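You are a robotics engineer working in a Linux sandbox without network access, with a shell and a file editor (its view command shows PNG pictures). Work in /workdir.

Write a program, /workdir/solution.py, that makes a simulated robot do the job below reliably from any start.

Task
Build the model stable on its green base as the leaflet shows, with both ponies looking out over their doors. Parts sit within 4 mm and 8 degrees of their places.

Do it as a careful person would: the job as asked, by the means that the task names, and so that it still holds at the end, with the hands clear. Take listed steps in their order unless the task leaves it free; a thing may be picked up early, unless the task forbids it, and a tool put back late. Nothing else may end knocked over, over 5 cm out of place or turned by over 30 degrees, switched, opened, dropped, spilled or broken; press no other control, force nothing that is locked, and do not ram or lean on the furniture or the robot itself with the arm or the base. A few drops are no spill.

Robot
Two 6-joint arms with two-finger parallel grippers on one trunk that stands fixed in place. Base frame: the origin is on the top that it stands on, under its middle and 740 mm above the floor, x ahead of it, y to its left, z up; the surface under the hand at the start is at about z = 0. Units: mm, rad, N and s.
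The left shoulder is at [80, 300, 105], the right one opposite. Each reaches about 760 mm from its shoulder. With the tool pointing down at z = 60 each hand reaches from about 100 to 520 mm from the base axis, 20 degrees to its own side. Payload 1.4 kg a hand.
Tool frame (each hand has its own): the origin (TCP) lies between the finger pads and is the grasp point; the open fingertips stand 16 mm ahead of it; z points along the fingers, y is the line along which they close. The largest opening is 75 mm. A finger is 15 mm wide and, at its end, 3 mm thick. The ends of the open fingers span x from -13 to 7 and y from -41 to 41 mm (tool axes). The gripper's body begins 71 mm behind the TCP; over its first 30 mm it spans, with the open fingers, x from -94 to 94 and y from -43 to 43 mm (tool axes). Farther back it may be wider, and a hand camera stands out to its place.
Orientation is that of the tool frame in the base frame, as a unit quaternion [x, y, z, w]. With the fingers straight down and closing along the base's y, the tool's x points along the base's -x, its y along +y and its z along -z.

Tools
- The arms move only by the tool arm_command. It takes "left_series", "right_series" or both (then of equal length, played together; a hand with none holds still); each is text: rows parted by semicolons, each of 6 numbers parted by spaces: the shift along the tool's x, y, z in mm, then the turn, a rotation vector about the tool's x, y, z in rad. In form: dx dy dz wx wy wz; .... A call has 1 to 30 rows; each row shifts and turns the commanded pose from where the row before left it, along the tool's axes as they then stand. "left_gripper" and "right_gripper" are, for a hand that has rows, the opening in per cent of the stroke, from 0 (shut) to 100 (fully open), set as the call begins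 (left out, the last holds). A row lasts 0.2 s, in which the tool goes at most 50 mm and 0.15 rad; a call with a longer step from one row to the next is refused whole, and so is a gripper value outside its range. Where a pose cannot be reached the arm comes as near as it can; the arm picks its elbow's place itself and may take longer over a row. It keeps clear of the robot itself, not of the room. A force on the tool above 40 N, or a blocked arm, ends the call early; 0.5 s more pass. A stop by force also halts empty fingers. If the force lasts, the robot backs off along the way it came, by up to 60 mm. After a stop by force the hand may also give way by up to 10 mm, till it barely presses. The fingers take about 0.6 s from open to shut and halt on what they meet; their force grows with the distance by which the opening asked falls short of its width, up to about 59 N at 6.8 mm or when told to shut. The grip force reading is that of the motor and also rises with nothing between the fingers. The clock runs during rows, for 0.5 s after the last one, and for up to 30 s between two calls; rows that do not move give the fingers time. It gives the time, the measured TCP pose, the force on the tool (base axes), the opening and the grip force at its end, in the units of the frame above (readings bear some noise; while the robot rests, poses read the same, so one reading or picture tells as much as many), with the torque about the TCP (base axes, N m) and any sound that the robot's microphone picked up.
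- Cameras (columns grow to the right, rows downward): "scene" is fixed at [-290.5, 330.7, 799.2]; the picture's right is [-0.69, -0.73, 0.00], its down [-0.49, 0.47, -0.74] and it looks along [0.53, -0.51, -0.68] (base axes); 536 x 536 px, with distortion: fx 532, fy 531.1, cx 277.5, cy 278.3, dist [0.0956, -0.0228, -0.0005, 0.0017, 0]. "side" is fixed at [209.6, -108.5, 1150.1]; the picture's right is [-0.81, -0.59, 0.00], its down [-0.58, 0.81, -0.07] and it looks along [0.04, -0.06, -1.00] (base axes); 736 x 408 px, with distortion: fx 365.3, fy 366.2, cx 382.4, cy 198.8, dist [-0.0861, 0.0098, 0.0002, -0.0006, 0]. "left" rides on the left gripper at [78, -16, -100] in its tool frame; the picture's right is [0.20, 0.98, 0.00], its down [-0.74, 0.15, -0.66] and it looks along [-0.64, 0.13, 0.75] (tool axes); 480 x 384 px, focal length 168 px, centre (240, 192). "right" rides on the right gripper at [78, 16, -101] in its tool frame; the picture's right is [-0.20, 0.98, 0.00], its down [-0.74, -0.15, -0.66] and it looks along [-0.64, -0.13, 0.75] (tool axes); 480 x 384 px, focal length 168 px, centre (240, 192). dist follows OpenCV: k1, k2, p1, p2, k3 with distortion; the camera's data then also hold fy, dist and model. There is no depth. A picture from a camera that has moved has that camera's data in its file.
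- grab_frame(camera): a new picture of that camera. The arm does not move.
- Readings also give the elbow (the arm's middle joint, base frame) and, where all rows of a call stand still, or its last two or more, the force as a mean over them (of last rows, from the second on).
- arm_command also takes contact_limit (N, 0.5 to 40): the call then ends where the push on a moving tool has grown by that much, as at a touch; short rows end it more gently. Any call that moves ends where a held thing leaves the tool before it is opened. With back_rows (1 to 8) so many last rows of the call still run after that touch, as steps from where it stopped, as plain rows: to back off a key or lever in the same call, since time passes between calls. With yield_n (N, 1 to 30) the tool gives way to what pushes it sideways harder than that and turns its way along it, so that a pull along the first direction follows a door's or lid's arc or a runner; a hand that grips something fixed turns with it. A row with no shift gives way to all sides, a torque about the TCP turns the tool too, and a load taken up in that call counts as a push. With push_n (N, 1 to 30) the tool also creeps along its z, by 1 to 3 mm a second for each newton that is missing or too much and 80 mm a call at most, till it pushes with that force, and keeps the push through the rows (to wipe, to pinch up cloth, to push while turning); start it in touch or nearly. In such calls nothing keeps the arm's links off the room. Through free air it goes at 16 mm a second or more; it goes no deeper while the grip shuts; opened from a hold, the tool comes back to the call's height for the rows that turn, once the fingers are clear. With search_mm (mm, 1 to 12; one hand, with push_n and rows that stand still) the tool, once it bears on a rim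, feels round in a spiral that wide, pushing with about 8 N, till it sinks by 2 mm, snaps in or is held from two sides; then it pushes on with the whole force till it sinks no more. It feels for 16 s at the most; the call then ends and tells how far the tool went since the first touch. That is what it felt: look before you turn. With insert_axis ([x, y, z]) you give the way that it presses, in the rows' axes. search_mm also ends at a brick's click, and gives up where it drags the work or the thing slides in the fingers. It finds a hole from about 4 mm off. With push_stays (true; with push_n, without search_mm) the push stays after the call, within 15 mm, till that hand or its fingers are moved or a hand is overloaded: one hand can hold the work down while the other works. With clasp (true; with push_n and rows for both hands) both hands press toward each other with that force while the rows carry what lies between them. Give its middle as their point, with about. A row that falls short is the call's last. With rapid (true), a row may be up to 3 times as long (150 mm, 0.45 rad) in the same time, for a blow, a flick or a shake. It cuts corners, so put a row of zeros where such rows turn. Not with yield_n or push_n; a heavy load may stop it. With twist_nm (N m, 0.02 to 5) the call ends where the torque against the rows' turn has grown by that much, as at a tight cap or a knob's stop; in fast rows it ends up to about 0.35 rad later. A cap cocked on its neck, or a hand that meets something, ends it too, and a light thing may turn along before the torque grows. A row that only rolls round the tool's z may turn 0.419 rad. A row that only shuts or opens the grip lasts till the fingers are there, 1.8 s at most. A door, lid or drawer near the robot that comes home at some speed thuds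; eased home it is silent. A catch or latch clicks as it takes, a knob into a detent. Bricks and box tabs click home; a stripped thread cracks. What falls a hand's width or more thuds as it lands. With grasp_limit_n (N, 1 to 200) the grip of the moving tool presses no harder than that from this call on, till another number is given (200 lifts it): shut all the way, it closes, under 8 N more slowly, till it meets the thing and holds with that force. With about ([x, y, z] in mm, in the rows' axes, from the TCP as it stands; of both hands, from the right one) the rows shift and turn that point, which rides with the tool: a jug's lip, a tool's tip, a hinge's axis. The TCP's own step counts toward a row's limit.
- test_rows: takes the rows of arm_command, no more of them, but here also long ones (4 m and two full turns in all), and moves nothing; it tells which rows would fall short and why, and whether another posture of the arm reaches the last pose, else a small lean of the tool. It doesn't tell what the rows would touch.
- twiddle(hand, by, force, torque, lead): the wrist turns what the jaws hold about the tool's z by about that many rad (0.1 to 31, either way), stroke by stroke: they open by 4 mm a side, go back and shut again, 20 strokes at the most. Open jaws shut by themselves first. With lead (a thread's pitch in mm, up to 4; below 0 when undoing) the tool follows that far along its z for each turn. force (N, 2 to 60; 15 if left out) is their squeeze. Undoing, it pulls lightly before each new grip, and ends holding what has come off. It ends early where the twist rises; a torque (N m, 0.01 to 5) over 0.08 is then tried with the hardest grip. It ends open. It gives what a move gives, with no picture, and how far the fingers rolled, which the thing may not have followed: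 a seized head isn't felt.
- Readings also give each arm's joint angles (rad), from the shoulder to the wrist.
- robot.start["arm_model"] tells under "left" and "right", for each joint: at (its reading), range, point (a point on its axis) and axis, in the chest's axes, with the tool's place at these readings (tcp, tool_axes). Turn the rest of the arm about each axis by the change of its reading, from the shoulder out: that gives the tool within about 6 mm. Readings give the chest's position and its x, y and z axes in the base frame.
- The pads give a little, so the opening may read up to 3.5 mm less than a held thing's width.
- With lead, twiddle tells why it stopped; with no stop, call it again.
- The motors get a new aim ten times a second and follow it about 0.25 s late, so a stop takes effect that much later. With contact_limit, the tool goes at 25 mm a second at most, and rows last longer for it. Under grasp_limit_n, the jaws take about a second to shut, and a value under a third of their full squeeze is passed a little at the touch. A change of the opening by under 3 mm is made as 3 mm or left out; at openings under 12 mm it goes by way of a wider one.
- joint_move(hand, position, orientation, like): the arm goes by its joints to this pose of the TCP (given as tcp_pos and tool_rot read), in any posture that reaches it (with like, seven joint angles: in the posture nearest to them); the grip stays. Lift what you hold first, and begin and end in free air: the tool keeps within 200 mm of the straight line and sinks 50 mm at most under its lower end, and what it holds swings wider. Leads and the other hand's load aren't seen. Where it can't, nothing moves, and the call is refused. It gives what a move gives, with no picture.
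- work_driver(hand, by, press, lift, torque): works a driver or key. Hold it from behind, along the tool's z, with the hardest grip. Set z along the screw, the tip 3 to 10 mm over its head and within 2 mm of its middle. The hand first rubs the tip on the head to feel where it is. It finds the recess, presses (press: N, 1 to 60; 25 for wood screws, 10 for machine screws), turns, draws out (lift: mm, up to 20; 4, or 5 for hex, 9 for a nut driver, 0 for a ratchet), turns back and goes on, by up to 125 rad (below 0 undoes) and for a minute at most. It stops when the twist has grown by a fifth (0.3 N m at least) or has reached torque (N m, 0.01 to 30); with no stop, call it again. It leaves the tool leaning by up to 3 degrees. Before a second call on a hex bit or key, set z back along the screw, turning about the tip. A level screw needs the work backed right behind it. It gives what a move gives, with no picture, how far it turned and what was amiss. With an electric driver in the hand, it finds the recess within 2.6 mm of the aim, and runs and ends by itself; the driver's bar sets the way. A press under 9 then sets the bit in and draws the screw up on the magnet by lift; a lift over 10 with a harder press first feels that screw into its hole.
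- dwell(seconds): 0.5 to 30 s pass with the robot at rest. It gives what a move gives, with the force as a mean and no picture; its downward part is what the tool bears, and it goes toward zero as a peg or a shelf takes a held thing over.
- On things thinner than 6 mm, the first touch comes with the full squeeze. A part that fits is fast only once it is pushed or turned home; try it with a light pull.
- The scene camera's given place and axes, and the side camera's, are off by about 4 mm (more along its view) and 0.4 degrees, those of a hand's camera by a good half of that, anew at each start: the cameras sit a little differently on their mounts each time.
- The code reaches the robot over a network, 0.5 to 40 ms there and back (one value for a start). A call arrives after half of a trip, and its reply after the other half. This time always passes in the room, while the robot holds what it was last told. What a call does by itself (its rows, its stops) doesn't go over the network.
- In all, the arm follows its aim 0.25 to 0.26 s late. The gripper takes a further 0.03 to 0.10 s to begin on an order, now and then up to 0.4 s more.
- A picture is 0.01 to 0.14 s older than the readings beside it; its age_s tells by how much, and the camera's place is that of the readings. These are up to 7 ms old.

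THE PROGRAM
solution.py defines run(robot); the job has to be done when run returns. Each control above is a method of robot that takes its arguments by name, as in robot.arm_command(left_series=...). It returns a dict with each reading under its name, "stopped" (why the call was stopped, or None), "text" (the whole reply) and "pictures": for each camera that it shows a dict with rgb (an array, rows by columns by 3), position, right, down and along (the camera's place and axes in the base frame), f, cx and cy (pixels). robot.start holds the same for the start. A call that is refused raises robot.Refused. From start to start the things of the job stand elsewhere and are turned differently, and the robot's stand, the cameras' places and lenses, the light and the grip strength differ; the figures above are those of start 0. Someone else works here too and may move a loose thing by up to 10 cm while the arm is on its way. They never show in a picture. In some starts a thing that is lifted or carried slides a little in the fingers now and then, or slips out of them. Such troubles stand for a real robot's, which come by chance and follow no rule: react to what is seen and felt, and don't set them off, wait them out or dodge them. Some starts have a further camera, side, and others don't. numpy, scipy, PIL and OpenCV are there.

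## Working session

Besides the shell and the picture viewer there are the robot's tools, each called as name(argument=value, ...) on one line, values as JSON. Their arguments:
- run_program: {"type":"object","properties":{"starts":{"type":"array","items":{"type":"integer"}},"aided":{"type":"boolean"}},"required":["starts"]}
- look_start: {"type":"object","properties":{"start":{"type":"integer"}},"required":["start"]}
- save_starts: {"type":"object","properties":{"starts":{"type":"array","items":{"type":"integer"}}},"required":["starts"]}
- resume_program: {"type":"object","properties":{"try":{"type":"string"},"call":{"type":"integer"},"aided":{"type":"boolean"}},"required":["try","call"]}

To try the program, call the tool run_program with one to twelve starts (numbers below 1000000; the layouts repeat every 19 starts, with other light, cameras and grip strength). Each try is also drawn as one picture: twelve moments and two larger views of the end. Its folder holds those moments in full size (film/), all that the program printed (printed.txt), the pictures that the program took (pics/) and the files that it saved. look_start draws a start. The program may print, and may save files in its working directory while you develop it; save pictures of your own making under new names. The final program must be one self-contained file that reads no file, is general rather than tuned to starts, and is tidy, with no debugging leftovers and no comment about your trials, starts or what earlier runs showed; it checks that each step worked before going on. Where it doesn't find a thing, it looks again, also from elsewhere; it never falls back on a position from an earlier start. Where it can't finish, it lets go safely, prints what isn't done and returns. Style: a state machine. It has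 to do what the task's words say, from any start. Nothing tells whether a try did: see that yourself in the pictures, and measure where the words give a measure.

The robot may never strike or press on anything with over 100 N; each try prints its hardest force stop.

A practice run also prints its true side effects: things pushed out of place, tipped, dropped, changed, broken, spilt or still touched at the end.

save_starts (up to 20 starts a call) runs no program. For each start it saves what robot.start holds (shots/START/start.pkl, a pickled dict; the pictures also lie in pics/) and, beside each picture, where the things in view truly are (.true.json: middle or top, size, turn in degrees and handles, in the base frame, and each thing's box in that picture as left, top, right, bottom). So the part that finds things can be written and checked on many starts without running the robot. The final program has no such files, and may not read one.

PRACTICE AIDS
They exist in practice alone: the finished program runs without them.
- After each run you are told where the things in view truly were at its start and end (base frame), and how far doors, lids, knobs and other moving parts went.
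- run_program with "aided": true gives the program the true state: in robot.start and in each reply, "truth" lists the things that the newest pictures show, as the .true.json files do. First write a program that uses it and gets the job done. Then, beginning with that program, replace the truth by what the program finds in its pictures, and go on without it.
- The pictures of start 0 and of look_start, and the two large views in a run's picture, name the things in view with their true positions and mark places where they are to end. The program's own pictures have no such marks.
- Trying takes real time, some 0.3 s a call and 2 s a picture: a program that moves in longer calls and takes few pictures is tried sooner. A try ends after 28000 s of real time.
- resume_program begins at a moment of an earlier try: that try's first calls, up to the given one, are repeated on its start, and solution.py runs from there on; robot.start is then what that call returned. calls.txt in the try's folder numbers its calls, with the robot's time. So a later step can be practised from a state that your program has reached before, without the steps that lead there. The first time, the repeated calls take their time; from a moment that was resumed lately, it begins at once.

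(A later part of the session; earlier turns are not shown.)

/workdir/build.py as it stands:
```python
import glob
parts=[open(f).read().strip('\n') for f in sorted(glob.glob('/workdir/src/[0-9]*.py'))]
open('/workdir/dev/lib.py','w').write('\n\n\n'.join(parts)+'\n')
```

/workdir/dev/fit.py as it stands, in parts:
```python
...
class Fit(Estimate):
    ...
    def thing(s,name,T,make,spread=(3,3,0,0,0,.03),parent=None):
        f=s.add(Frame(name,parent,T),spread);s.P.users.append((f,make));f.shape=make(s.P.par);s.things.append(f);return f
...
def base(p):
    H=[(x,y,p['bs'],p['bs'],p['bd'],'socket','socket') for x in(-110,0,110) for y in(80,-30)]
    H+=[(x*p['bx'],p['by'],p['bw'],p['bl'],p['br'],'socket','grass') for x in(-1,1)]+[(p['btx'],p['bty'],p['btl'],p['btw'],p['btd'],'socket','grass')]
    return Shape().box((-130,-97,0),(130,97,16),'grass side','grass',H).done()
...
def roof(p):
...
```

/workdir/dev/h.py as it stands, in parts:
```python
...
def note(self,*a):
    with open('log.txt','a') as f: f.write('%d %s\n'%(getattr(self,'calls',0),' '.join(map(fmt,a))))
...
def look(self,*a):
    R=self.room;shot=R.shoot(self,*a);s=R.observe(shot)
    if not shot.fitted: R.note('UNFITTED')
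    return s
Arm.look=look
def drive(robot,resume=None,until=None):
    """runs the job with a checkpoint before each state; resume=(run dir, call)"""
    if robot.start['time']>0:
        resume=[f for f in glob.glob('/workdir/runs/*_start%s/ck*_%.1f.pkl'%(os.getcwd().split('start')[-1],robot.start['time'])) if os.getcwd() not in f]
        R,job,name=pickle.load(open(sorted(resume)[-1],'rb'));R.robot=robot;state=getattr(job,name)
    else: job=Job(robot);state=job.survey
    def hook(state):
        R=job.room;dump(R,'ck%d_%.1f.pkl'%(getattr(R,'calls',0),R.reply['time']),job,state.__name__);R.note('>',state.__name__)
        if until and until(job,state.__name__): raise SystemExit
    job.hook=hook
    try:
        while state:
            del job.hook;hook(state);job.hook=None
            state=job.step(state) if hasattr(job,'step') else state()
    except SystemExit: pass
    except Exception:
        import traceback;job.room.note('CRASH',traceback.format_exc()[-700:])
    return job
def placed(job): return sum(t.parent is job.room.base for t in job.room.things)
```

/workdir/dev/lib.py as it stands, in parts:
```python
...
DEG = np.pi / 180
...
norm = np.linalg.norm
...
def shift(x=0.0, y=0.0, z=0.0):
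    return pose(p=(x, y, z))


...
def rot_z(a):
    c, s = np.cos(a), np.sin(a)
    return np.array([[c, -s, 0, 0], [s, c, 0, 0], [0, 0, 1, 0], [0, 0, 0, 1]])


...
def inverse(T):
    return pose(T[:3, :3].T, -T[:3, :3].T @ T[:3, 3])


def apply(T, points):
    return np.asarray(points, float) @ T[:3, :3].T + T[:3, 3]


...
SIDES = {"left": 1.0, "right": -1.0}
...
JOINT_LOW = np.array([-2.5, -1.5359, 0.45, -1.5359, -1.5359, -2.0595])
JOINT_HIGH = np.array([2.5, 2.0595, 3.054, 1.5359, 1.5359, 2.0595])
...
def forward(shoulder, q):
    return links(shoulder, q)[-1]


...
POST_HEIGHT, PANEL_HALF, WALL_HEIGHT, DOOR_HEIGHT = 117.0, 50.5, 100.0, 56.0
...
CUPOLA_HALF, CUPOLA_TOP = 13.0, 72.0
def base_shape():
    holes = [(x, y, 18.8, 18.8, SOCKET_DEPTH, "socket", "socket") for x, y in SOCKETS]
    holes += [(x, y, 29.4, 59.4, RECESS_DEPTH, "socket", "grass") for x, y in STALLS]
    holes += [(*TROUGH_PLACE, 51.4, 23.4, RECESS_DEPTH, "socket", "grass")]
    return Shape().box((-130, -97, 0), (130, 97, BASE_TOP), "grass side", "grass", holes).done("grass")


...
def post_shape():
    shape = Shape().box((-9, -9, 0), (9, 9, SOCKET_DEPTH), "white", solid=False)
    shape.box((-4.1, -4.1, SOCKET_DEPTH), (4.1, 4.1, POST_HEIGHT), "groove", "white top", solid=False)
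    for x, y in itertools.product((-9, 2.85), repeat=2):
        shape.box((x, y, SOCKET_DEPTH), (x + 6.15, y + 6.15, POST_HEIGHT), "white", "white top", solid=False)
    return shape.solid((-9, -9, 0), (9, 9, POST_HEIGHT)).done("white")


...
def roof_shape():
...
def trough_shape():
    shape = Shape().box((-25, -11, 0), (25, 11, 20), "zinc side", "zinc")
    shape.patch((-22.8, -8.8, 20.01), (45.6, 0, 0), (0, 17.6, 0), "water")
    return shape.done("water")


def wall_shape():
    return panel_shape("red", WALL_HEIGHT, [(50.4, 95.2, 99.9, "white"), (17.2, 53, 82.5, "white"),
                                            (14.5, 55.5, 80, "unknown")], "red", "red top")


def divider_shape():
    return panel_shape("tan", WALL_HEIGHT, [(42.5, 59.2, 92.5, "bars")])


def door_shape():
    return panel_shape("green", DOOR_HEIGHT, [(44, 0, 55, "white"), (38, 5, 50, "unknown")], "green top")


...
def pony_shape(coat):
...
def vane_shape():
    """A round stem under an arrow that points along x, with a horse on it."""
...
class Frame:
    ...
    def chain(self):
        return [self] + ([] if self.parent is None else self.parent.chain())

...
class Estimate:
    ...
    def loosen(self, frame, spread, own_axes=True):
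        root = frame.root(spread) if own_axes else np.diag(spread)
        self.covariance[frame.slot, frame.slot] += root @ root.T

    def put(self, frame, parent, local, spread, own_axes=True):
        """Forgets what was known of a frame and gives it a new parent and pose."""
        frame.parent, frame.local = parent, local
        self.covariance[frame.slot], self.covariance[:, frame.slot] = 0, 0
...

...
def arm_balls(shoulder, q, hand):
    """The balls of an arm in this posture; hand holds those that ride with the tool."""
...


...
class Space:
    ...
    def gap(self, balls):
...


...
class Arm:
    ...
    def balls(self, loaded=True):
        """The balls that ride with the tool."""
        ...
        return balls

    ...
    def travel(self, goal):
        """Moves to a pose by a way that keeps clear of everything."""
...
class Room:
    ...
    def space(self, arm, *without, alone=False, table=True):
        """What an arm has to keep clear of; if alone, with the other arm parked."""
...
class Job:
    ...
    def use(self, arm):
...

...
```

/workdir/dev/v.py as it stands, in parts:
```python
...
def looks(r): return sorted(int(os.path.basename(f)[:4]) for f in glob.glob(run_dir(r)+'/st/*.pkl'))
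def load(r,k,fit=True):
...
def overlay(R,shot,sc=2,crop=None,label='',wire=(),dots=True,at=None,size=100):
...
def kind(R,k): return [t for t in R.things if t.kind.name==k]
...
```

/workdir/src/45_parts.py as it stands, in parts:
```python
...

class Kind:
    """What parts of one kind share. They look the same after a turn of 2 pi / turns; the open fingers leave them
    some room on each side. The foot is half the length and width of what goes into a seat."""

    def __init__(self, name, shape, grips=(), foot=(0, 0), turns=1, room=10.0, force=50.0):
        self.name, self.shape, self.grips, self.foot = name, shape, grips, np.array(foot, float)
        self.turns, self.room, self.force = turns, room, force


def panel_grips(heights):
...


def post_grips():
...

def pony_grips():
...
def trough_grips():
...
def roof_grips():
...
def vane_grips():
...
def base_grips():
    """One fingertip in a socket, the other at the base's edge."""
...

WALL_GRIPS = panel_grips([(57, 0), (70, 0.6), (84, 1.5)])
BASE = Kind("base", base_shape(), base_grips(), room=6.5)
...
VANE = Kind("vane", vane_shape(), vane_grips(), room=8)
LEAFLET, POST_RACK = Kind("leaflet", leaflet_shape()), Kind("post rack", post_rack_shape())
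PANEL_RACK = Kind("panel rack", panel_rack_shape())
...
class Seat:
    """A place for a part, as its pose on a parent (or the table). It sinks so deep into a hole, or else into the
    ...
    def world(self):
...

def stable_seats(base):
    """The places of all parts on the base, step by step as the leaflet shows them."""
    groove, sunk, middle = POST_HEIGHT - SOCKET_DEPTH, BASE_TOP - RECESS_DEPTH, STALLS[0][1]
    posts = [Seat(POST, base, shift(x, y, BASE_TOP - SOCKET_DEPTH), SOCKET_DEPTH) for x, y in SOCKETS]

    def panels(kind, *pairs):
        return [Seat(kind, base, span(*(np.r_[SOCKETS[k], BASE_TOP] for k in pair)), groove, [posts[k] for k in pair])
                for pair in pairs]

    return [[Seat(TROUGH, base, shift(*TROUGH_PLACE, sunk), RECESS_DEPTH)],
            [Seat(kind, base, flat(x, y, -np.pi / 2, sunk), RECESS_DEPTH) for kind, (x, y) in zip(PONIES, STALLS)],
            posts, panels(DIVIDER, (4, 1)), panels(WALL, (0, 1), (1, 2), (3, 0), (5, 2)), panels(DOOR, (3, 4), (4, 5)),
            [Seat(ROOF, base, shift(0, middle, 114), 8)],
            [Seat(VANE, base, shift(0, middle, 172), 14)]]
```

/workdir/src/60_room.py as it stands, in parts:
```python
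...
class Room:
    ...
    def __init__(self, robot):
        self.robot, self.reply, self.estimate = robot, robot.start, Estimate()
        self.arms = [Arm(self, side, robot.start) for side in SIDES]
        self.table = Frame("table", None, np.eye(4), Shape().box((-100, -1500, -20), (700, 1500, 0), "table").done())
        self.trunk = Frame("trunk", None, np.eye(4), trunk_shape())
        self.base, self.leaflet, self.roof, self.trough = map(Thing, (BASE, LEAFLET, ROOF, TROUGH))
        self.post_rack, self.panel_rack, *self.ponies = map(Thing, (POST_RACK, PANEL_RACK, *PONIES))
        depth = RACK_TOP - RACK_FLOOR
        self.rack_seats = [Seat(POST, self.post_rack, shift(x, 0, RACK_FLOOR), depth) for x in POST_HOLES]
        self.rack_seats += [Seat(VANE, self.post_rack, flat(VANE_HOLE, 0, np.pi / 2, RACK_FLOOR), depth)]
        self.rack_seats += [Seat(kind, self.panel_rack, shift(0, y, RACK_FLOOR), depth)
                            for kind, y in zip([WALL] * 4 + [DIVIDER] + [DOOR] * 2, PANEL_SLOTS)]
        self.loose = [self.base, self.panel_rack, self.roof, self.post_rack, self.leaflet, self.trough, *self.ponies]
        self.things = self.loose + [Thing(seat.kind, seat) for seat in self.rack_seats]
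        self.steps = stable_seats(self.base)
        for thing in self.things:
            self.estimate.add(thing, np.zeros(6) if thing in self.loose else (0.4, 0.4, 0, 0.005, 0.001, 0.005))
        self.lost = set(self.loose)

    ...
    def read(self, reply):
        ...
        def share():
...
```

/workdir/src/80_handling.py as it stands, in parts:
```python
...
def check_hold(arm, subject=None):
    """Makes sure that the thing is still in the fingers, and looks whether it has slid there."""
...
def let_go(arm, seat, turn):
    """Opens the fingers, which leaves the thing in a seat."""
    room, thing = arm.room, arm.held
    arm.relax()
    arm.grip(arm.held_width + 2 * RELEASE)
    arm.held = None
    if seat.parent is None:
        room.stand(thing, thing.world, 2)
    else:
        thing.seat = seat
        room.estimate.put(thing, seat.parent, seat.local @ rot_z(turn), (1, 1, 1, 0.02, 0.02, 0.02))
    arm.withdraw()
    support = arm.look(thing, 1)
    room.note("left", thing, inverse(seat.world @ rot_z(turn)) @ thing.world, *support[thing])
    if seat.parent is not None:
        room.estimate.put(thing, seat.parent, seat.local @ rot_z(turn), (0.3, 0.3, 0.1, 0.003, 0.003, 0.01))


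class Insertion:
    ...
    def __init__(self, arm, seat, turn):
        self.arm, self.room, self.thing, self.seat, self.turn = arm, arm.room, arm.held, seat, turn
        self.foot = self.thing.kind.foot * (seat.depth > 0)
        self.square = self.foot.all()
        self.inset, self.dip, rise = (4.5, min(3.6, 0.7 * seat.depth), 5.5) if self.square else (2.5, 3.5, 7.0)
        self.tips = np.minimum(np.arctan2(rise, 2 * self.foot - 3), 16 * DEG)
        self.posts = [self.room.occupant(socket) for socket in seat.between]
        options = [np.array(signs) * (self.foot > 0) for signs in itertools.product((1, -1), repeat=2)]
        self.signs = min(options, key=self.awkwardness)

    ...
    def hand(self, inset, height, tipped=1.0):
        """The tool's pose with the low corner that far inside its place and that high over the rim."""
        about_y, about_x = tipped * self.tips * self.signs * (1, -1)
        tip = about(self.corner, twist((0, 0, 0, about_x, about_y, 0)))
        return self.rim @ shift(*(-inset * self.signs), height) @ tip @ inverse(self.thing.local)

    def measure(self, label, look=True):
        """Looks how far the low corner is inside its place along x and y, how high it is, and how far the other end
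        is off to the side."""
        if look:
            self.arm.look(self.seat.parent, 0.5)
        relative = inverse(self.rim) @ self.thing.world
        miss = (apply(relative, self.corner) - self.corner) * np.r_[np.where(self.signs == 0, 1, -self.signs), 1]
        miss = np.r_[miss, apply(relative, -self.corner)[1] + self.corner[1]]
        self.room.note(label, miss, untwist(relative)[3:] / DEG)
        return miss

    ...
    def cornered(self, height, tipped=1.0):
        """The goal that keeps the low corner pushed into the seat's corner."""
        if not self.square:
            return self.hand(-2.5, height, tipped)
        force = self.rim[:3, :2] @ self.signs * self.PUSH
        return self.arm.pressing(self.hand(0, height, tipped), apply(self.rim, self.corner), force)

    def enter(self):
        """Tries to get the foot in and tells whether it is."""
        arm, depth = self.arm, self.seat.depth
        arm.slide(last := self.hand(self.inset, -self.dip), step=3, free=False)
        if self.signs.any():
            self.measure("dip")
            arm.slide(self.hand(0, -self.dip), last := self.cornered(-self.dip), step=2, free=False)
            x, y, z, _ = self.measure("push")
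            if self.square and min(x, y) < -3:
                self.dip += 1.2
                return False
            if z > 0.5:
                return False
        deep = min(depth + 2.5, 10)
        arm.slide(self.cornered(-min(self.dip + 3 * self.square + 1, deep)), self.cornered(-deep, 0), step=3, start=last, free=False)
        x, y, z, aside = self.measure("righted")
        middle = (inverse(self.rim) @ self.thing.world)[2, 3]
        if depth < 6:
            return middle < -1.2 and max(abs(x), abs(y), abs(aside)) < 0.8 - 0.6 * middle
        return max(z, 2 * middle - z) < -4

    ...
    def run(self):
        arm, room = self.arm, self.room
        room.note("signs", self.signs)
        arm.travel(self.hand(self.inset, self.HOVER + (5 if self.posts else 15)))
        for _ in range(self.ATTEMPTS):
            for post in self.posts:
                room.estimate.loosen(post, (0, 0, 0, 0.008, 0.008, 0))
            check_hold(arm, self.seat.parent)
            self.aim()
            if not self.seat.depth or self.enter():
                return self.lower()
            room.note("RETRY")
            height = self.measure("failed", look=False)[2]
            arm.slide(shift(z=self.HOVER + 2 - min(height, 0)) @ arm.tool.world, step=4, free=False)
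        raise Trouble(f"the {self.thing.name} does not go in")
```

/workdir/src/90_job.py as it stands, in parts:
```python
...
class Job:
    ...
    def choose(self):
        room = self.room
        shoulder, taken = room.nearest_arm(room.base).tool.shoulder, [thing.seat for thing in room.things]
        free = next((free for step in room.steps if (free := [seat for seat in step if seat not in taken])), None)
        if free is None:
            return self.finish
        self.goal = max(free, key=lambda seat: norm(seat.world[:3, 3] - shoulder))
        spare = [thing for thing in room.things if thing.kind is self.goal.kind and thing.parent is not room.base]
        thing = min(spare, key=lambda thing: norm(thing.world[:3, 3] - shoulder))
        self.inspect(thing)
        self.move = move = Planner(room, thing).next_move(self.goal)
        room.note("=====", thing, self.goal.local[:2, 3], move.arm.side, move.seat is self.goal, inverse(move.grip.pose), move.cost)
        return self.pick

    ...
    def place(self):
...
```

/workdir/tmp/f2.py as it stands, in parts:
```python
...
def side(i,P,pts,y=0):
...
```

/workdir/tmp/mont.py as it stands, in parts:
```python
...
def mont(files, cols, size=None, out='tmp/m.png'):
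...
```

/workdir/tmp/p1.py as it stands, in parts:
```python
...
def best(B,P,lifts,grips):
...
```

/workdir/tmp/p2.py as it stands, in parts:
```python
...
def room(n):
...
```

View /workdir/tmp/m.png

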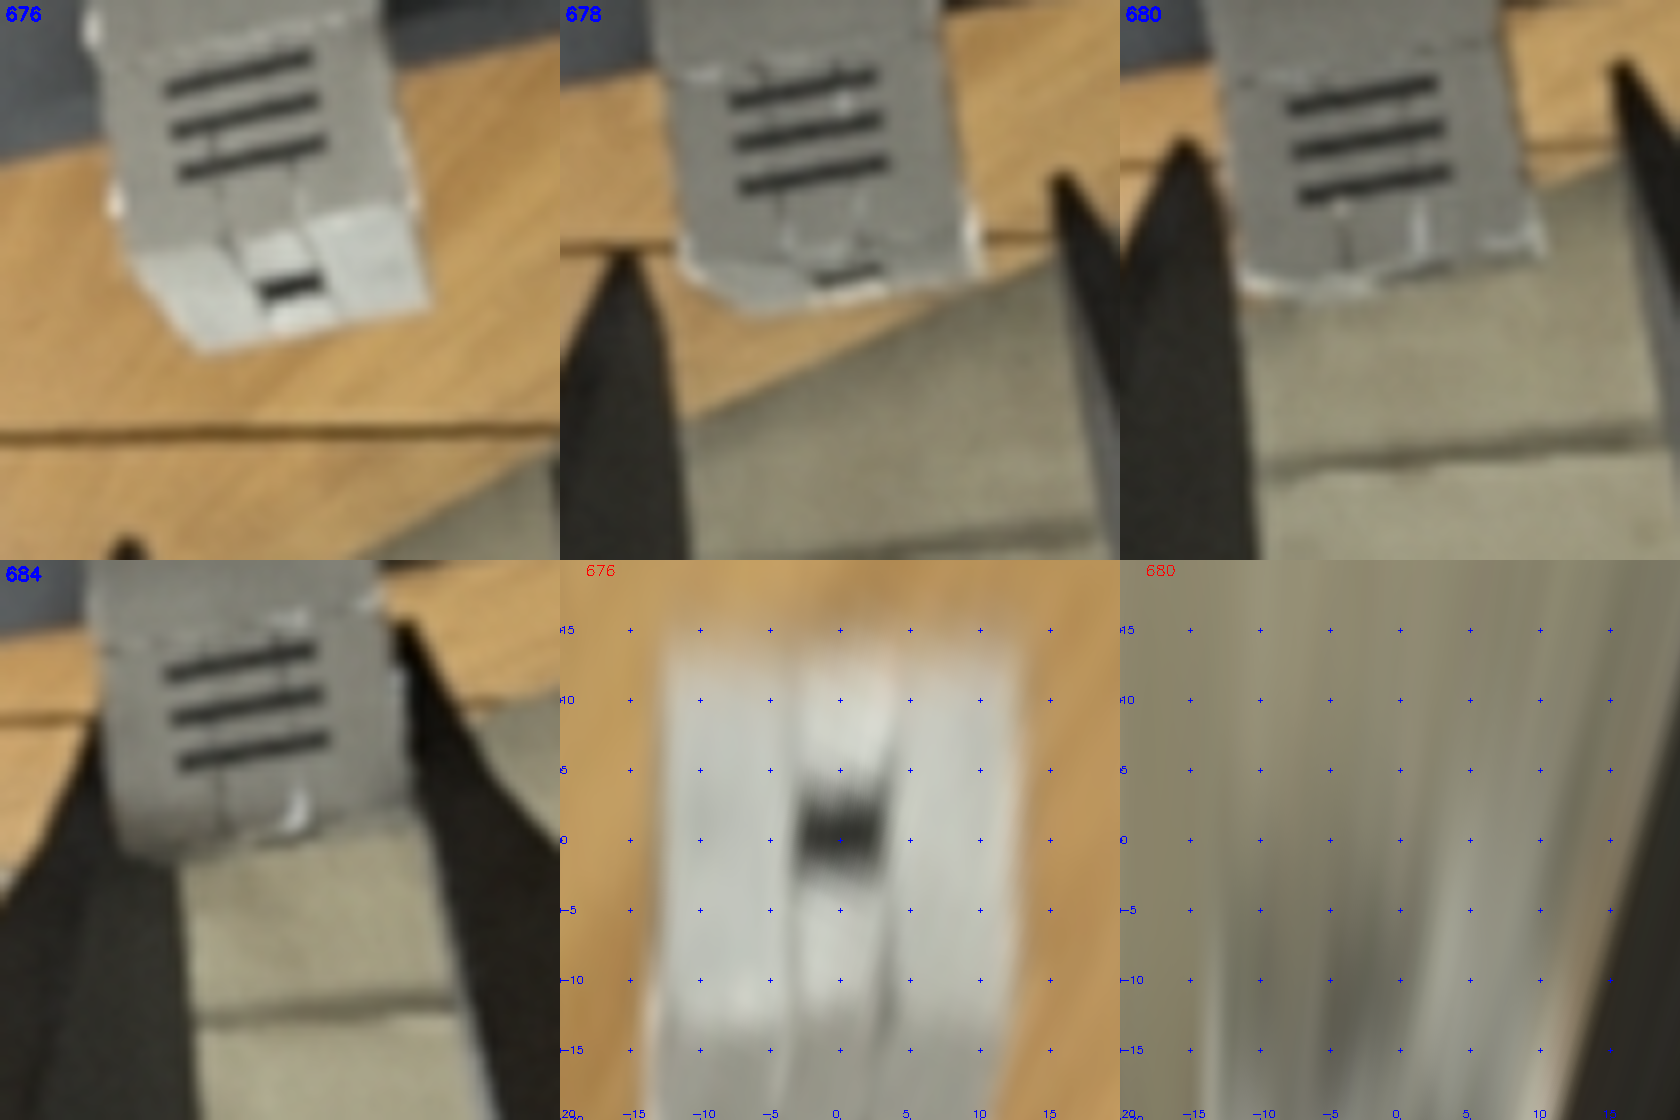

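```bash
cd /workdir; python - <<'E'
import re
def sub(f,a,b,n=1):
    s=open(f).read();assert s.count(a)>=1,(f,a);open(f,'w').write(s.replace(a,b) if n==0 else s.replace(a,b,n))
P='src/45_parts.py'
sub(P,'''class Kind:
    """What parts of one kind share. They look the same after a turn of 2 pi / turns; the open fingers leave them
    some room on each side. The foot is half the length and width of what goes into a seat."""

    def __init__(self, name, shape, grips=(), foot=(0, 0), turns=1, room=10.0, force=50.0):
        self.name, self.shape, self.grips, self.foot = name, shape, grips, np.array(foot, float)
        self.turns, self.room, self.force = turns, room, force
''','''class Foot:
    """The end of a part that goes into a seat (or over it, if it is a cap), given by half its length and width.
    It is fed in tipped, with its far ends higher by rise; its low corner dips in at some inset from its place."""

    def __init__(self, half, inset, dip, rise, cap=False):
        self.half, self.inset, self.dip, self.sense = np.array(half, float), inset, dip, -1 if cap else 1
        self.tips = np.minimum(np.arctan2(rise, 2 * self.half - 3), 16 * DEG)


class Kind:
    """What parts of one kind share. They look the same after a turn of 2 pi / turns; the open fingers leave them
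    some room on each side."""

    def __init__(self, name, shape, grips=(), foot=None, turns=1, room=10.0, force=50.0):
        self.name, self.shape, self.grips, self.foot = name, shape, grips, foot
        self.turns, self.room, self.force = turns, room, force
''')
s=open(P).read();a=s.index('WALL_GRIPS = ');b=s.index('LEAFLET, POST_RACK')
s=s[:a]+'''WALL_GRIPS, PANEL_FOOT = panel_grips([(57, 0), (70, 0.6), (84, 1.5)]), Foot((PANEL_HALF, 0), 2.5, 3.5, 7)
BASE = Kind("base", base_shape(), base_grips(), room=6.5)
POST = Kind("post", post_shape(), post_grips(), Foot((9, 9), 4.5, 3.6, 5.5), 4, room=7)
WALL = Kind("wall", wall_shape(), WALL_GRIPS, PANEL_FOOT, 2, room=6)
DIVIDER = Kind("divider", divider_shape(), WALL_GRIPS, PANEL_FOOT, 2, room=6)
DOOR = Kind("door", door_shape(), panel_grips([(48, 0), (55, 0.4), (61, 1)]), PANEL_FOOT, 2, room=6)
ROOF = Kind("roof", roof_shape(), roof_grips(), Foot((122, 67), 1.5, 3.6, 5.5, cap=True), 2, room=8)
TROUGH = Kind("trough", trough_shape(), trough_grips(), Foot((25, 11), 4.5, 3, 5.5), 2, force=30)
PONIES = [Kind(coat + " pony", pony_shape(coat + " coat"), pony_grips(), Foot((29, 14), 4.5, 3, 5.5), force=30)
          for coat in ("brown", "grey")]
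VANE = Kind("vane", vane_shape(), vane_grips(), Foot((2.1, 2.1), 2.1, 2.5, 5.5), room=8)
'''+s[b:]
open(P,'w').write(s)
sub(P,'def stable_seats(base):','def stable_seats(base, roof):')
sub(P,'[Seat(VANE, base, shift(0, middle, 172), 14)]]','[Seat(VANE, roof, shift(z=CUPOLA_TOP - 14), 14)]]')
sub('src/60_room.py','stable_seats(self.base)','stable_seats(self.base, self.roof)')
H='src/80_handling.py'
sub(H,'''        self.foot = self.thing.kind.foot * (seat.depth > 0)
        self.square = self.foot.all()
        self.inset, self.dip, rise = (4.5, min(3.6, 0.7 * seat.depth), 5.5) if self.square else (2.5, 3.5, 7.0)
        self.tips = np.minimum(np.arctan2(rise, 2 * self.foot - 3), 16 * DEG)
''','''        foot = self.thing.kind.foot
        self.foot = foot.half * (seat.depth > 0)
        self.square = self.foot.all()
        self.inset, self.dip, self.tips, self.sense = foot.inset, foot.dip, foot.tips, foot.sense
''')
sub(H,'shift(*(-inset * self.signs), height)','shift(*(-inset * self.sense * self.signs), height)')
sub(H,'np.where(self.signs == 0, 1, -self.signs)','np.where(self.signs == 0, 1, -self.sense * self.signs)')
sub(H,'@ self.signs * self.PUSH','@ self.signs * self.sense * self.PUSH')
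sub(H,'if self.square and min(x, y) < -3:','if self.square and min(x, y) < -4 + self.sense:')
sub(H,'''put(thing, seat.parent, seat.local @ rot_z(turn), (1, 1, 1, 0.02, 0.02, 0.02))''','''put(thing, seat.parent, seat.local, (1, 1, 1, 0.02, 0.02, 0.02))''')
sub(H,'inverse(seat.world @ rot_z(turn)) @ thing.world','inverse(seat.world) @ thing.world')
sub(H,'''    if seat.parent is not None:
        room.estimate.put(thing, seat.parent, seat.local @ rot_z(turn), (0.3''','''    if seat.parent is not None and thing.kind is not ROOF:
        room.estimate.put(thing, seat.parent, seat.local, (0.3''')
sub(H,'''            check_hold(arm, self.seat.parent)
''','''            if self.seat.parent is room.roof:
                room.estimate.loosen(room.roof, (1, 1, 0.5, 0.005, 0.005, 0.005))
            check_hold(arm, self.seat.parent)
''')
sub('src/90_job.py','thing.parent is not room.base]','room.base not in thing.chain()]')
sub('dev/h.py','sum(t.parent is job.room.base for t in job.room.things)','sum(job.room.base in t.chain()[1:] for t in job.room.things)')
# checkpoints: re-link kinds, shapes and seats to the current library
sub('dev/h.py','''def drive(robot''','''def refresh(R):
    kinds={k.name:k for k in [BASE,POST,WALL,DIVIDER,DOOR,ROOF,TROUGH,*PONIES,VANE,LEAFLET,POST_RACK,PANEL_RACK]}
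    for t in R.things: t.kind=kinds[t.kind.name];t.shape=t.kind.shape
    for s in R.rack_seats+[t.seat for t in R.things if t.seat]: s.kind=kinds[s.kind.name]
    for old,new in zip(sum(R.steps,[]),sum(stable_seats(R.base,R.roof),[])):
        between=old.between;vars(old).update(vars(new));old.between=between
    return R
def drive(robot''')
sub('dev/h.py','R.robot=robot;state=getattr(job,name)','R.robot=robot;refresh(R);state=getattr(job,name)')
E
python build.py; cat > solution.py <<'E'
import sys; sys.path.insert(0,'/workdir/dev')
from h import *
def run(robot):
    drive(robot)
E
./r dev/fake.py 4
```

```text
4 placed 18 calls 416 pics 273 rows 3216 retries 0 11s 3 ['375 TOUCH -1.92 20.62 [298.2 -426.5 114.6 8.7]', '375 TOUCH -1.92 20.62 [298.2 -426.5 114.6 8.7]'] 375 TOUCH -1.92 20.62 [298.2 -426.5 114.6 8.7]
```

resume_program(try="021_start4", call=669)

```text
start 4: the program ran to its end; ended at 1039 s after 125 calls; force stops 0; side effects: st roof is still touched; picture: runs/023_start4/film.png
truly, at the start (base frame, mm): stable base middle [282.0, -316.0, 8.0], turned 13.0 degrees; grooved post middle [377.0, 129.0, 64.0], turned -91.0 degrees; grooved post middle [376.0, 81.0, 64.0], turned -91.0 degrees; grooved post middle [375.0, 33.0, 64.0], turned -91.0 degrees; grooved post middle [375.0, -15.0, 64.0], turned -91.0 degrees; grooved post middle [374.0, -63.0, 64.0], turned -91.0 degrees; grooved post middle [373.0, -111.0, 64.0], turned -91.0 degrees; red wall middle [176.0, 81.0, 55.0], turned 22.0 degrees; red wall middle [190.0, 45.0, 55.0], turned 22.0 degrees; red wall middle [205.0, 9.0, 55.0], turned 22.0 degrees; red wall middle [220.0, -27.0, 55.0], turned 22.0 degrees; stall divider middle [234.0, -63.0, 55.0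], turned 22.0 degrees; green half door middle [249.0, -99.0, 33.0], turned 22.0 degrees; green half door middle [264.0, -135.0, 33.0], turned 22.0 degrees; brown pony middle [128.0, -533.0, 39.0], turned -57.0 degrees; grey pony middle [189.0, -669.0, 39.0], turned -105.0 degrees
truly, at the end (base frame, mm): stable base middle [355.0, -357.0, 8.0], turned 40.0 degrees; grooved post middle [219.0, -365.0, 63.0], turned -140.0 degrees; grooved post middle [304.0, -295.0, 63.0], turned -140.0 degrees; grooved post middle [290.0, -450.0, 63.0], turned 130.0 degrees; grooved post middle [374.0, -380.0, 63.0], turned 130.0 degrees; grooved post middle [389.0, -225.0, 63.0], turned -140.0 degrees; grooved post middle [459.0, -309.0, 63.0], turned -141.0 degrees; red wall middle [261.0, -330.0, 66.0], turned 40.0 degrees; red wall middle [255.0, -408.0, 66.0], turned -50.0 degrees; red wall middle [345.0, -260.0, 66.0], turned 40.0 degrees; red wall middle [424.0, -267.0, 66.0], turned -50.0 degrees; stall divider middle [339.0, -338.0, 66.0], turned -50.0 degrees; green half door middle [332.0, -414.0, 44.0], turned 40.0 degrees; green half door middle [416.0, -345.0, 44.0], turned 40.0 degrees; toy trough middle [443.0, -377.0, 22.0], turned -140.0 degrees; stable roof middle [339.0, -337.0, 162.0], turned 40.0 degrees
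```

```bash
cd /workdir; cut -c1-130 runs/023_start4/log.txt | head -90
```

```text
669 > choose
671 inspect roof 188 153
671 ===== roof [0.0 25.0] right True [45.2 0.0 46.8 101.5 -101.5 -41.0] 4.19
671 > pick
676 take roof [-2.0 0.6 -1.5 -0.4 -0.0 0.2]
678 take roof [5.3 -0.5 -0.0 -0.1 0.9 -0.3]
680 take roof [0.9 -0.8 -1.5 0.2 0.2 -0.1]
682 opening 25.5
684 in hand roof [-0.9 0.2 1.5 -0.1 -0.6 0.1] 164 155 opening 25.5
684 > place
684 signs [1.0 1.0]
687 refit roof 0.00 0.68
687 hold [43.7 0.5 47.9 103.1 -103.1 -38.8]
689 hover [3.9 -1.7 3.5 -0.3] [-2.8 0.7 -0.3]
691 hover [1.0 0.3 4.0 -0.7] [-2.9 1.2 0.3]
693 dip [2.0 1.4 -1.4 0.6] [-2.7 0.9 0.2]
695 push [-1.6 -0.1 -1.3 -1.5] [-2.1 1.6 0.4]
697 righted [0.1 4.0 0.7 1.2] [1.1 0.5 0.7]
697 RETRY
697 failed [0.1 4.0 0.7 1.2] [1.1 0.5 0.7]
699 refit roof 0.48 0.84
699 hold [44.0 0.2 48.4 101.6 -101.7 -41.0]
701 hover [0.1 1.3 5.6 0.5] [-2.6 1.3 0.3]
703 dip [2.8 1.4 -3.4 0.7] [-2.5 0.9 0.2]
705 push [-0.3 1.8 -3.5 1.6] [-2.4 0.8 0.1]
707 righted [1.9 1.3 -3.8 0.6] [0.7 -0.1 0.2]
707 RETRY
707 failed [1.9 1.3 -3.8 0.6] [0.7 -0.1 0.2]
709 refit roof 0.80 0.79
709 hold [44.1 0.2 48.4 101.6 -101.6 -41.0]
711 hover [1.0 -1.6 1.4 -2.2] [-3.0 0.5 0.2]
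713 hover [2.0 1.3 6.3 0.8] [-2.6 1.3 0.2]
715 dip [3.3 0.6 -2.2 2.1] [-2.5 1.2 -0.3]
717 push [0.2 0.0 -4.0 -0.1] [-2.6 1.2 0.1]
719 righted [2.1 0.5 -3.9 1.2] [0.7 0.1 -0.2]
719 RETRY
719 failed [2.1 0.5 -3.9 1.2] [0.7 0.1 -0.2]
721 refit roof 0.68 0.68
721 hold [44.1 0.2 48.4 101.6 -101.6 -41.0]
723 hover [1.7 0.2 2.0 1.1] [-2.9 0.7 -0.1]
725 hover [0.9 2.3 6.6 3.1] [-2.3 1.5 -0.2]
727 dip [4.0 0.6 -2.1 -0.0] [-2.6 1.3 0.2]
729 push [-2.9 1.7 -3.3 2.1] [-2.4 1.7 -0.0]
731 righted [-0.4 0.1 -3.1 -1.0] [0.9 0.1 0.3]
731 RETRY
731 failed [-0.4 0.1 -3.1 -1.0] [0.9 0.1 0.3]
733 refit roof 0.79 0.79
733 hold [44.1 0.2 48.4 101.6 -101.6 -41.0]
735 hover [1.4 0.6 3.8 -1.8] [-2.8 0.7 0.6]
737 dip [3.8 0.0 -1.3 0.9] [-2.4 1.6 -0.1]
739 push [-1.3 -0.5 -4.9 -1.6] [-2.7 1.2 0.3]
741 righted [-0.3 -0.3 -3.7 -0.9] [0.5 0.7 0.1]
741 RETRY
741 failed [-0.3 -0.3 -3.7 -0.9] [0.5 0.7 0.1]
743 refit roof 0.79 0.79
743 hold [44.1 0.2 48.3 101.6 -101.6 -41.0]
745 hover [2.0 -0.5 3.1 -0.2] [-2.8 1.0 -0.0]
747 hover [1.2 0.9 7.1 0.1] [-2.4 1.5 0.2]
749 dip [4.2 0.3 -0.8 0.8] [-2.6 1.1 -0.1]
751 push [-0.4 0.1 -4.3 -0.5] [-2.7 1.4 0.2]
753 righted [-0.1 0.2 -3.7 0.8] [0.5 0.7 -0.1]
753 RETRY
753 failed [-0.1 0.2 -3.7 0.8] [0.5 0.7 -0.1]
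755 refit roof 0.80 0.80
755 hold [44.1 0.2 48.3 101.6 -101.6 -41.0]
757 hover [2.3 -0.3 4.6 -0.5] [-2.7 0.8 0.1]
759 dip [3.2 -0.0 -2.3 -0.2] [-2.9 0.9 0.1]
761 push [-3.3 -3.4 -4.0 -4.3] [-2.7 2.4 0.3]
763 righted [1.1 0.7 -3.6 0.4] [0.7 0.3 0.1]
763 RETRY
763 failed [1.1 0.7 -3.6 0.4] [0.7 0.3 0.1]
765 refit roof 0.77 0.81
765 hold [44.1 0.2 48.3 101.6 -101.6 -41.0]
767 hover [1.0 0.8 4.1 -0.1] [-2.9 1.0 0.3]
769 dip [4.2 0.0 -1.8 1.3] [-2.6 1.2 -0.3]
771 push [-1.8 -1.6 -4.1 -1.7] [-2.6 1.6 0.1]
773 righted [0.8 0.4 -3.5 0.1] [0.5 0.3 0.1]
773 RETRY
773 failed [0.8 0.4 -3.5 0.1] [0.5 0.3 0.1]
775 refit roof 0.80 0.80
775 hold [44.1 0.3 48.3 101.6 -101.6 -41.0]
777 hover [1.9 -0.0 2.7 0.1] [-2.7 1.2 0.0]
779 dip [2.7 -0.2 -2.0 0.1] [-2.6 1.1 -0.0]
781 push [-0.9 -1.6 -4.3 -2.0] [-2.7 1.4 0.1]
783 righted [1.7 0.1 -3.8 -0.0] [0.5 0.2 0.0]
783 RETRY
783 failed [1.7 0.1 -3.8 -0.0] [0.5 0.2 0.0]
785 refit roof 0.78 0.80
785 hold [44.1 0.3 48.3 101.6 -101.6 -41.0]
787 hover [1.0 0.1 4.6 -1.7] [-2.8 0.8 0.5]
```

View /workdir/runs/023_start4/film.png

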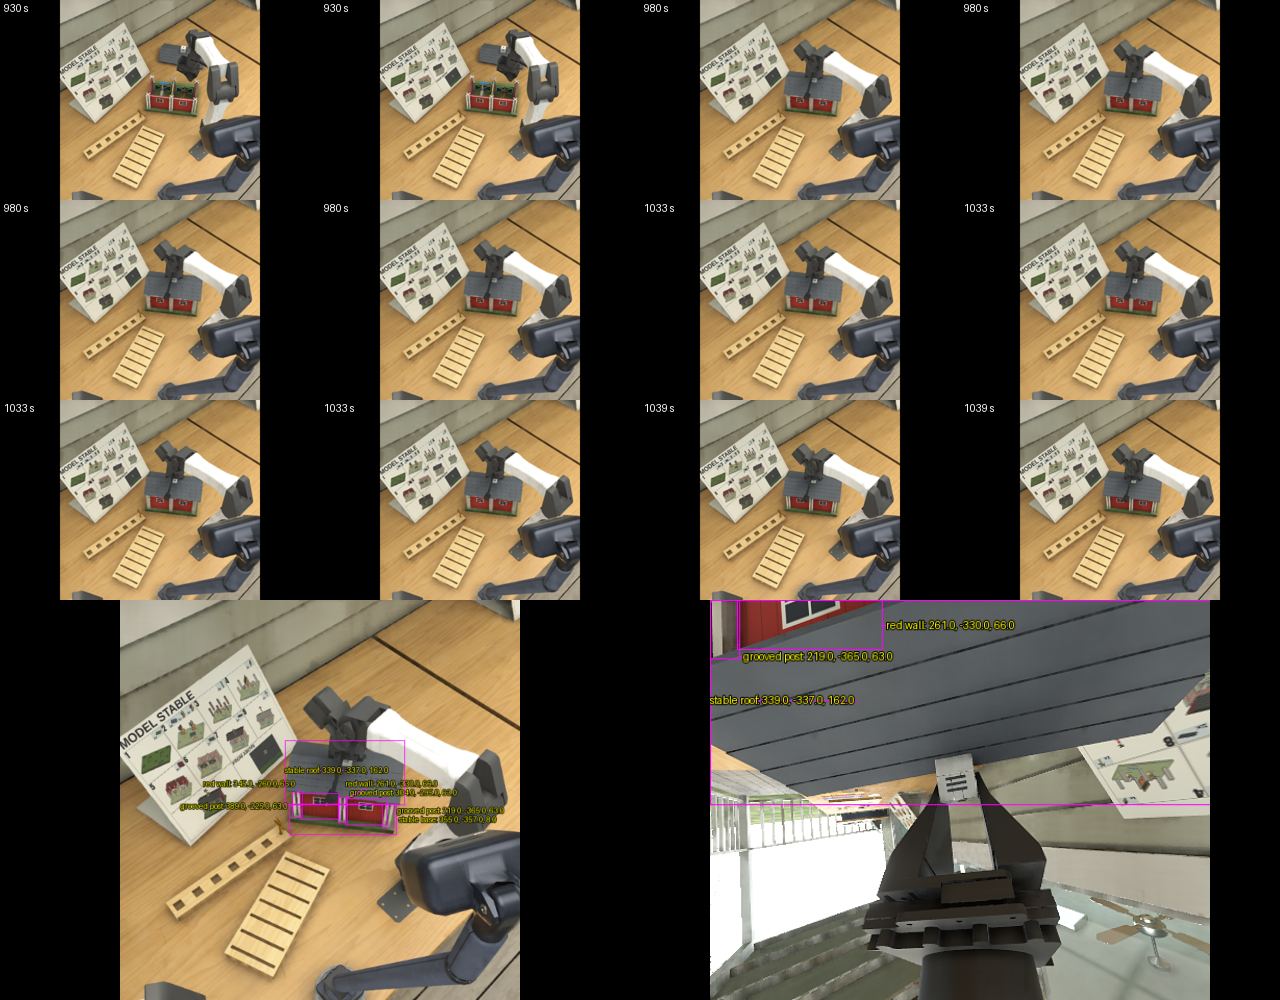

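```bash
cd /workdir; ./r - <<'E'
from v import *
ims=[]
for k in (707,753):
    R,shot=load('023',k,True)
    ims.append(overlay(R,shot,sc=2,dots=False,label=k))
    ims.append(overlay(R,shot,sc=2,dots=True,label=k))
    print(R.reply['right_wrist_force'])
mont(ims,2)
E
```

```text
[0.9, 0.7, 2.7]
[-0.2, 0.1, 1.9]
```

```bash
cd /workdir; sed -i 's/shift(0, middle, 114), 8)/shift(0, middle, 117), 5)/' src/45_parts.py; python build.py; cat > solution.py <<'E'
import sys; sys.path.insert(0,'/workdir/dev')
from h import *
def run(robot):
    job=drive(robot,until=lambda j,s:placed(j)>=17)
    R=job.room;rng=np.random.default_rng(1)
    for B,P in ((R.arms[1],(-130,25,110)),(R.arms[0],(0,97,110)),(R.arms[0],(130,97,110))):
        job.use(B);sp=R.space(B);hand=B.balls();best=None;W=R.base.world@shift(*P)
        for _ in range(40000):
            q=rng.uniform(JOINT_LOW+.1,JOINT_HIGH-.1);q[0]=SIDES[B.side]*-rng.uniform(-1.3,1.6)
            C=forward(B.tool.shoulder,q)@B.camera.local
            p=apply(inverse(C),W[:3,3]);c=apply(inverse(W),C[:3,3])
            if p[2]<80 or c[2]>40 or p[1]/p[2]>0.0 or p[1]/p[2]<-.6 or abs(p[0]/p[2])>.6: continue
            s=norm(c)
            if (best is None or s<best[0]) and sp.gap(arm_balls(B.tool.shoulder,q,hand))>20: best=s,q,c
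        if best:
            R.note('view',best[2]);B.travel(forward(B.tool.shoulder,best[1]));R.estimate.loosen(R.roof,(2,2,2,.01,.01,.01));s=B.look(R.base,1);R.note('roof',R.roof.local,*s[R.roof])
E
```

```text
(no output)
```

resume_program(try="021_start4", call=669)

```text
start 4: the program ran to its end; ended at 1008 s after 46 calls; force stops 0; side effects: none; picture: runs/024_start4/film.png
truly, at the start (base frame, mm): stable base middle [282.0, -316.0, 8.0], turned 13.0 degrees; grooved post middle [377.0, 129.0, 64.0], turned -91.0 degrees; grooved post middle [376.0, 81.0, 64.0], turned -91.0 degrees; grooved post middle [375.0, 33.0, 64.0], turned -91.0 degrees; grooved post middle [375.0, -15.0, 64.0], turned -91.0 degrees; grooved post middle [374.0, -63.0, 64.0], turned -91.0 degrees; grooved post middle [373.0, -111.0, 64.0], turned -91.0 degrees; red wall middle [176.0, 81.0, 55.0], turned 22.0 degrees; red wall middle [190.0, 45.0, 55.0], turned 22.0 degrees; red wall middle [205.0, 9.0, 55.0], turned 22.0 degrees; red wall middle [220.0, -27.0, 55.0], turned 22.0 degrees; stall divider middle [234.0, -63.0, 55.0], turned 22.0 degrees; green half door middle [249.0, -99.0, 33.0], turned 22.0 degrees; green half door middle [264.0, -135.0, 33.0], turned 22.0 degrees; brown pony middle [128.0, -533.0, 39.0], turned -57.0 degrees; grey pony middle [189.0, -669.0, 39.0], turned -105.0 degrees
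truly, at the end (base frame, mm): stable base middle [355.0, -357.0, 8.0], turned 40.0 degrees; grooved post middle [219.0, -365.0, 63.0], turned -140.0 degrees; grooved post middle [304.0, -295.0, 63.0], turned -140.0 degrees; grooved post middle [289.0, -450.0, 63.0], turned 130.0 degrees; grooved post middle [374.0, -379.0, 63.0], turned 130.0 degrees; grooved post middle [389.0, -225.0, 63.0], turned -140.0 degrees; grooved post middle [459.0, -310.0, 63.0], turned -140.0 degrees; red wall middle [261.0, -331.0, 66.0], turned 40.0 degrees; red wall middle [255.0, -408.0, 66.0], turned -50.0 degrees; red wall middle [346.0, -260.0, 66.0], turned 40.0 degrees; red wall middle [424.0, -267.0, 66.0], turned -50.0 degrees; stall divider middle [339.0, -337.0, 66.0], turned -50.0 degrees; green half door middle [332.0, -414.0, 44.0], turned 40.0 degrees; green half door middle [417.0, -344.0, 44.0], turned 39.0 degrees; toy trough middle [443.0, -377.0, 22.0], turned -140.0 degrees; stable roof middle [339.0, -339.0, 151.0], turned 40.0 degrees
```

```bash
cd /workdir; cut -c1-130 runs/024_start4/log.txt | tail -n +10; ./r - <<'E'
from v import *
ims=[]
for k in looks('024')[-4:]:
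    R,shot=load('024',k,True)
    ims.append(overlay(R,shot,sc=2,dots=True,label=k))
mont(ims,2)
E
```

```text
684 > place
684 signs [1.0 1.0]
687 refit roof 0.77 0.75
687 hold [42.8 0.5 47.3 101.9 -101.8 -40.2]
689 hover [3.2 -2.3 2.8 -2.0] [-3.2 0.5 0.0]
691 hover [4.7 -0.9 3.7 0.1] [-2.8 0.5 -0.2]
693 hover [0.8 -0.4 3.4 -1.4] [-2.9 1.3 0.3]
695 dip [1.7 1.2 -3.4 0.9] [-2.7 1.0 0.1]
697 push [-3.1 -0.6 -4.7 -3.2] [-2.6 1.6 0.7]
699 righted [0.3 0.7 -4.5 0.3] [0.5 0.3 0.1]
701 lower [-1.2 0.9 -3.4 0.1] [0.2 -0.1 0.2]
705 left roof [-0.2 0.3 0.5 1.1 0.1 -0.1] 194 151
705 > choose
705 view [-186.3 -4.7 29.9]
708 roof [-0.1 24.5 116.9 -0.0 0.0 0.1] 84 61
709 view [-71.9 113.1 -16.2]
712 roof [-0.4 24.1 116.6 0.0 -0.0 0.0] 2 2
712 view [110.6 21.5 -20.2]
715 roof [0.1 23.8 117.2 -0.2 -0.2 0.1] 61 52
```

View /workdir/tmp/m.png

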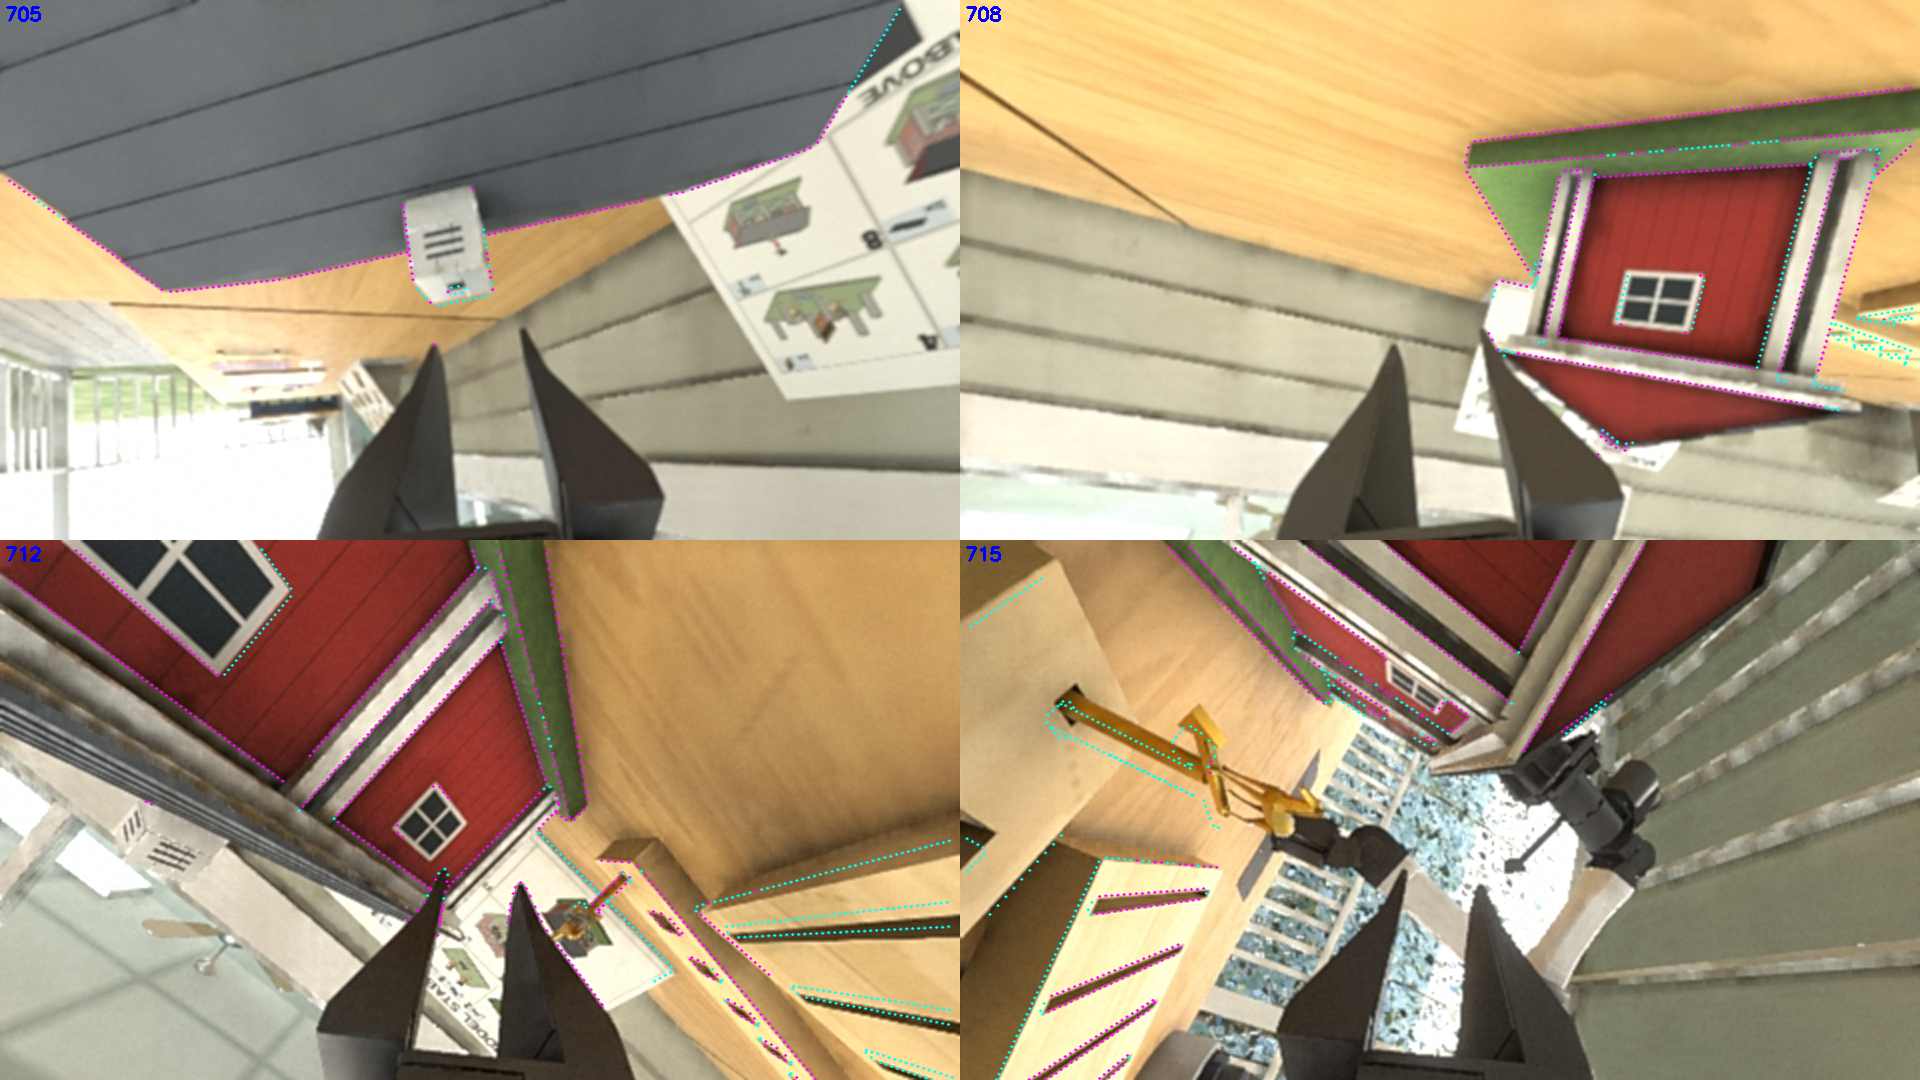

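```bash
cd /workdir; sed -i 's/shift(0, middle, 117), 5)/shift(0, middle, 116.5), 5.5)/' src/45_parts.py; python build.py; cat > solution.py <<'E'
import sys; sys.path.insert(0,'/workdir/dev')
from h import *
def run(robot):
    drive(robot)
E
```

```text
(no output)
```

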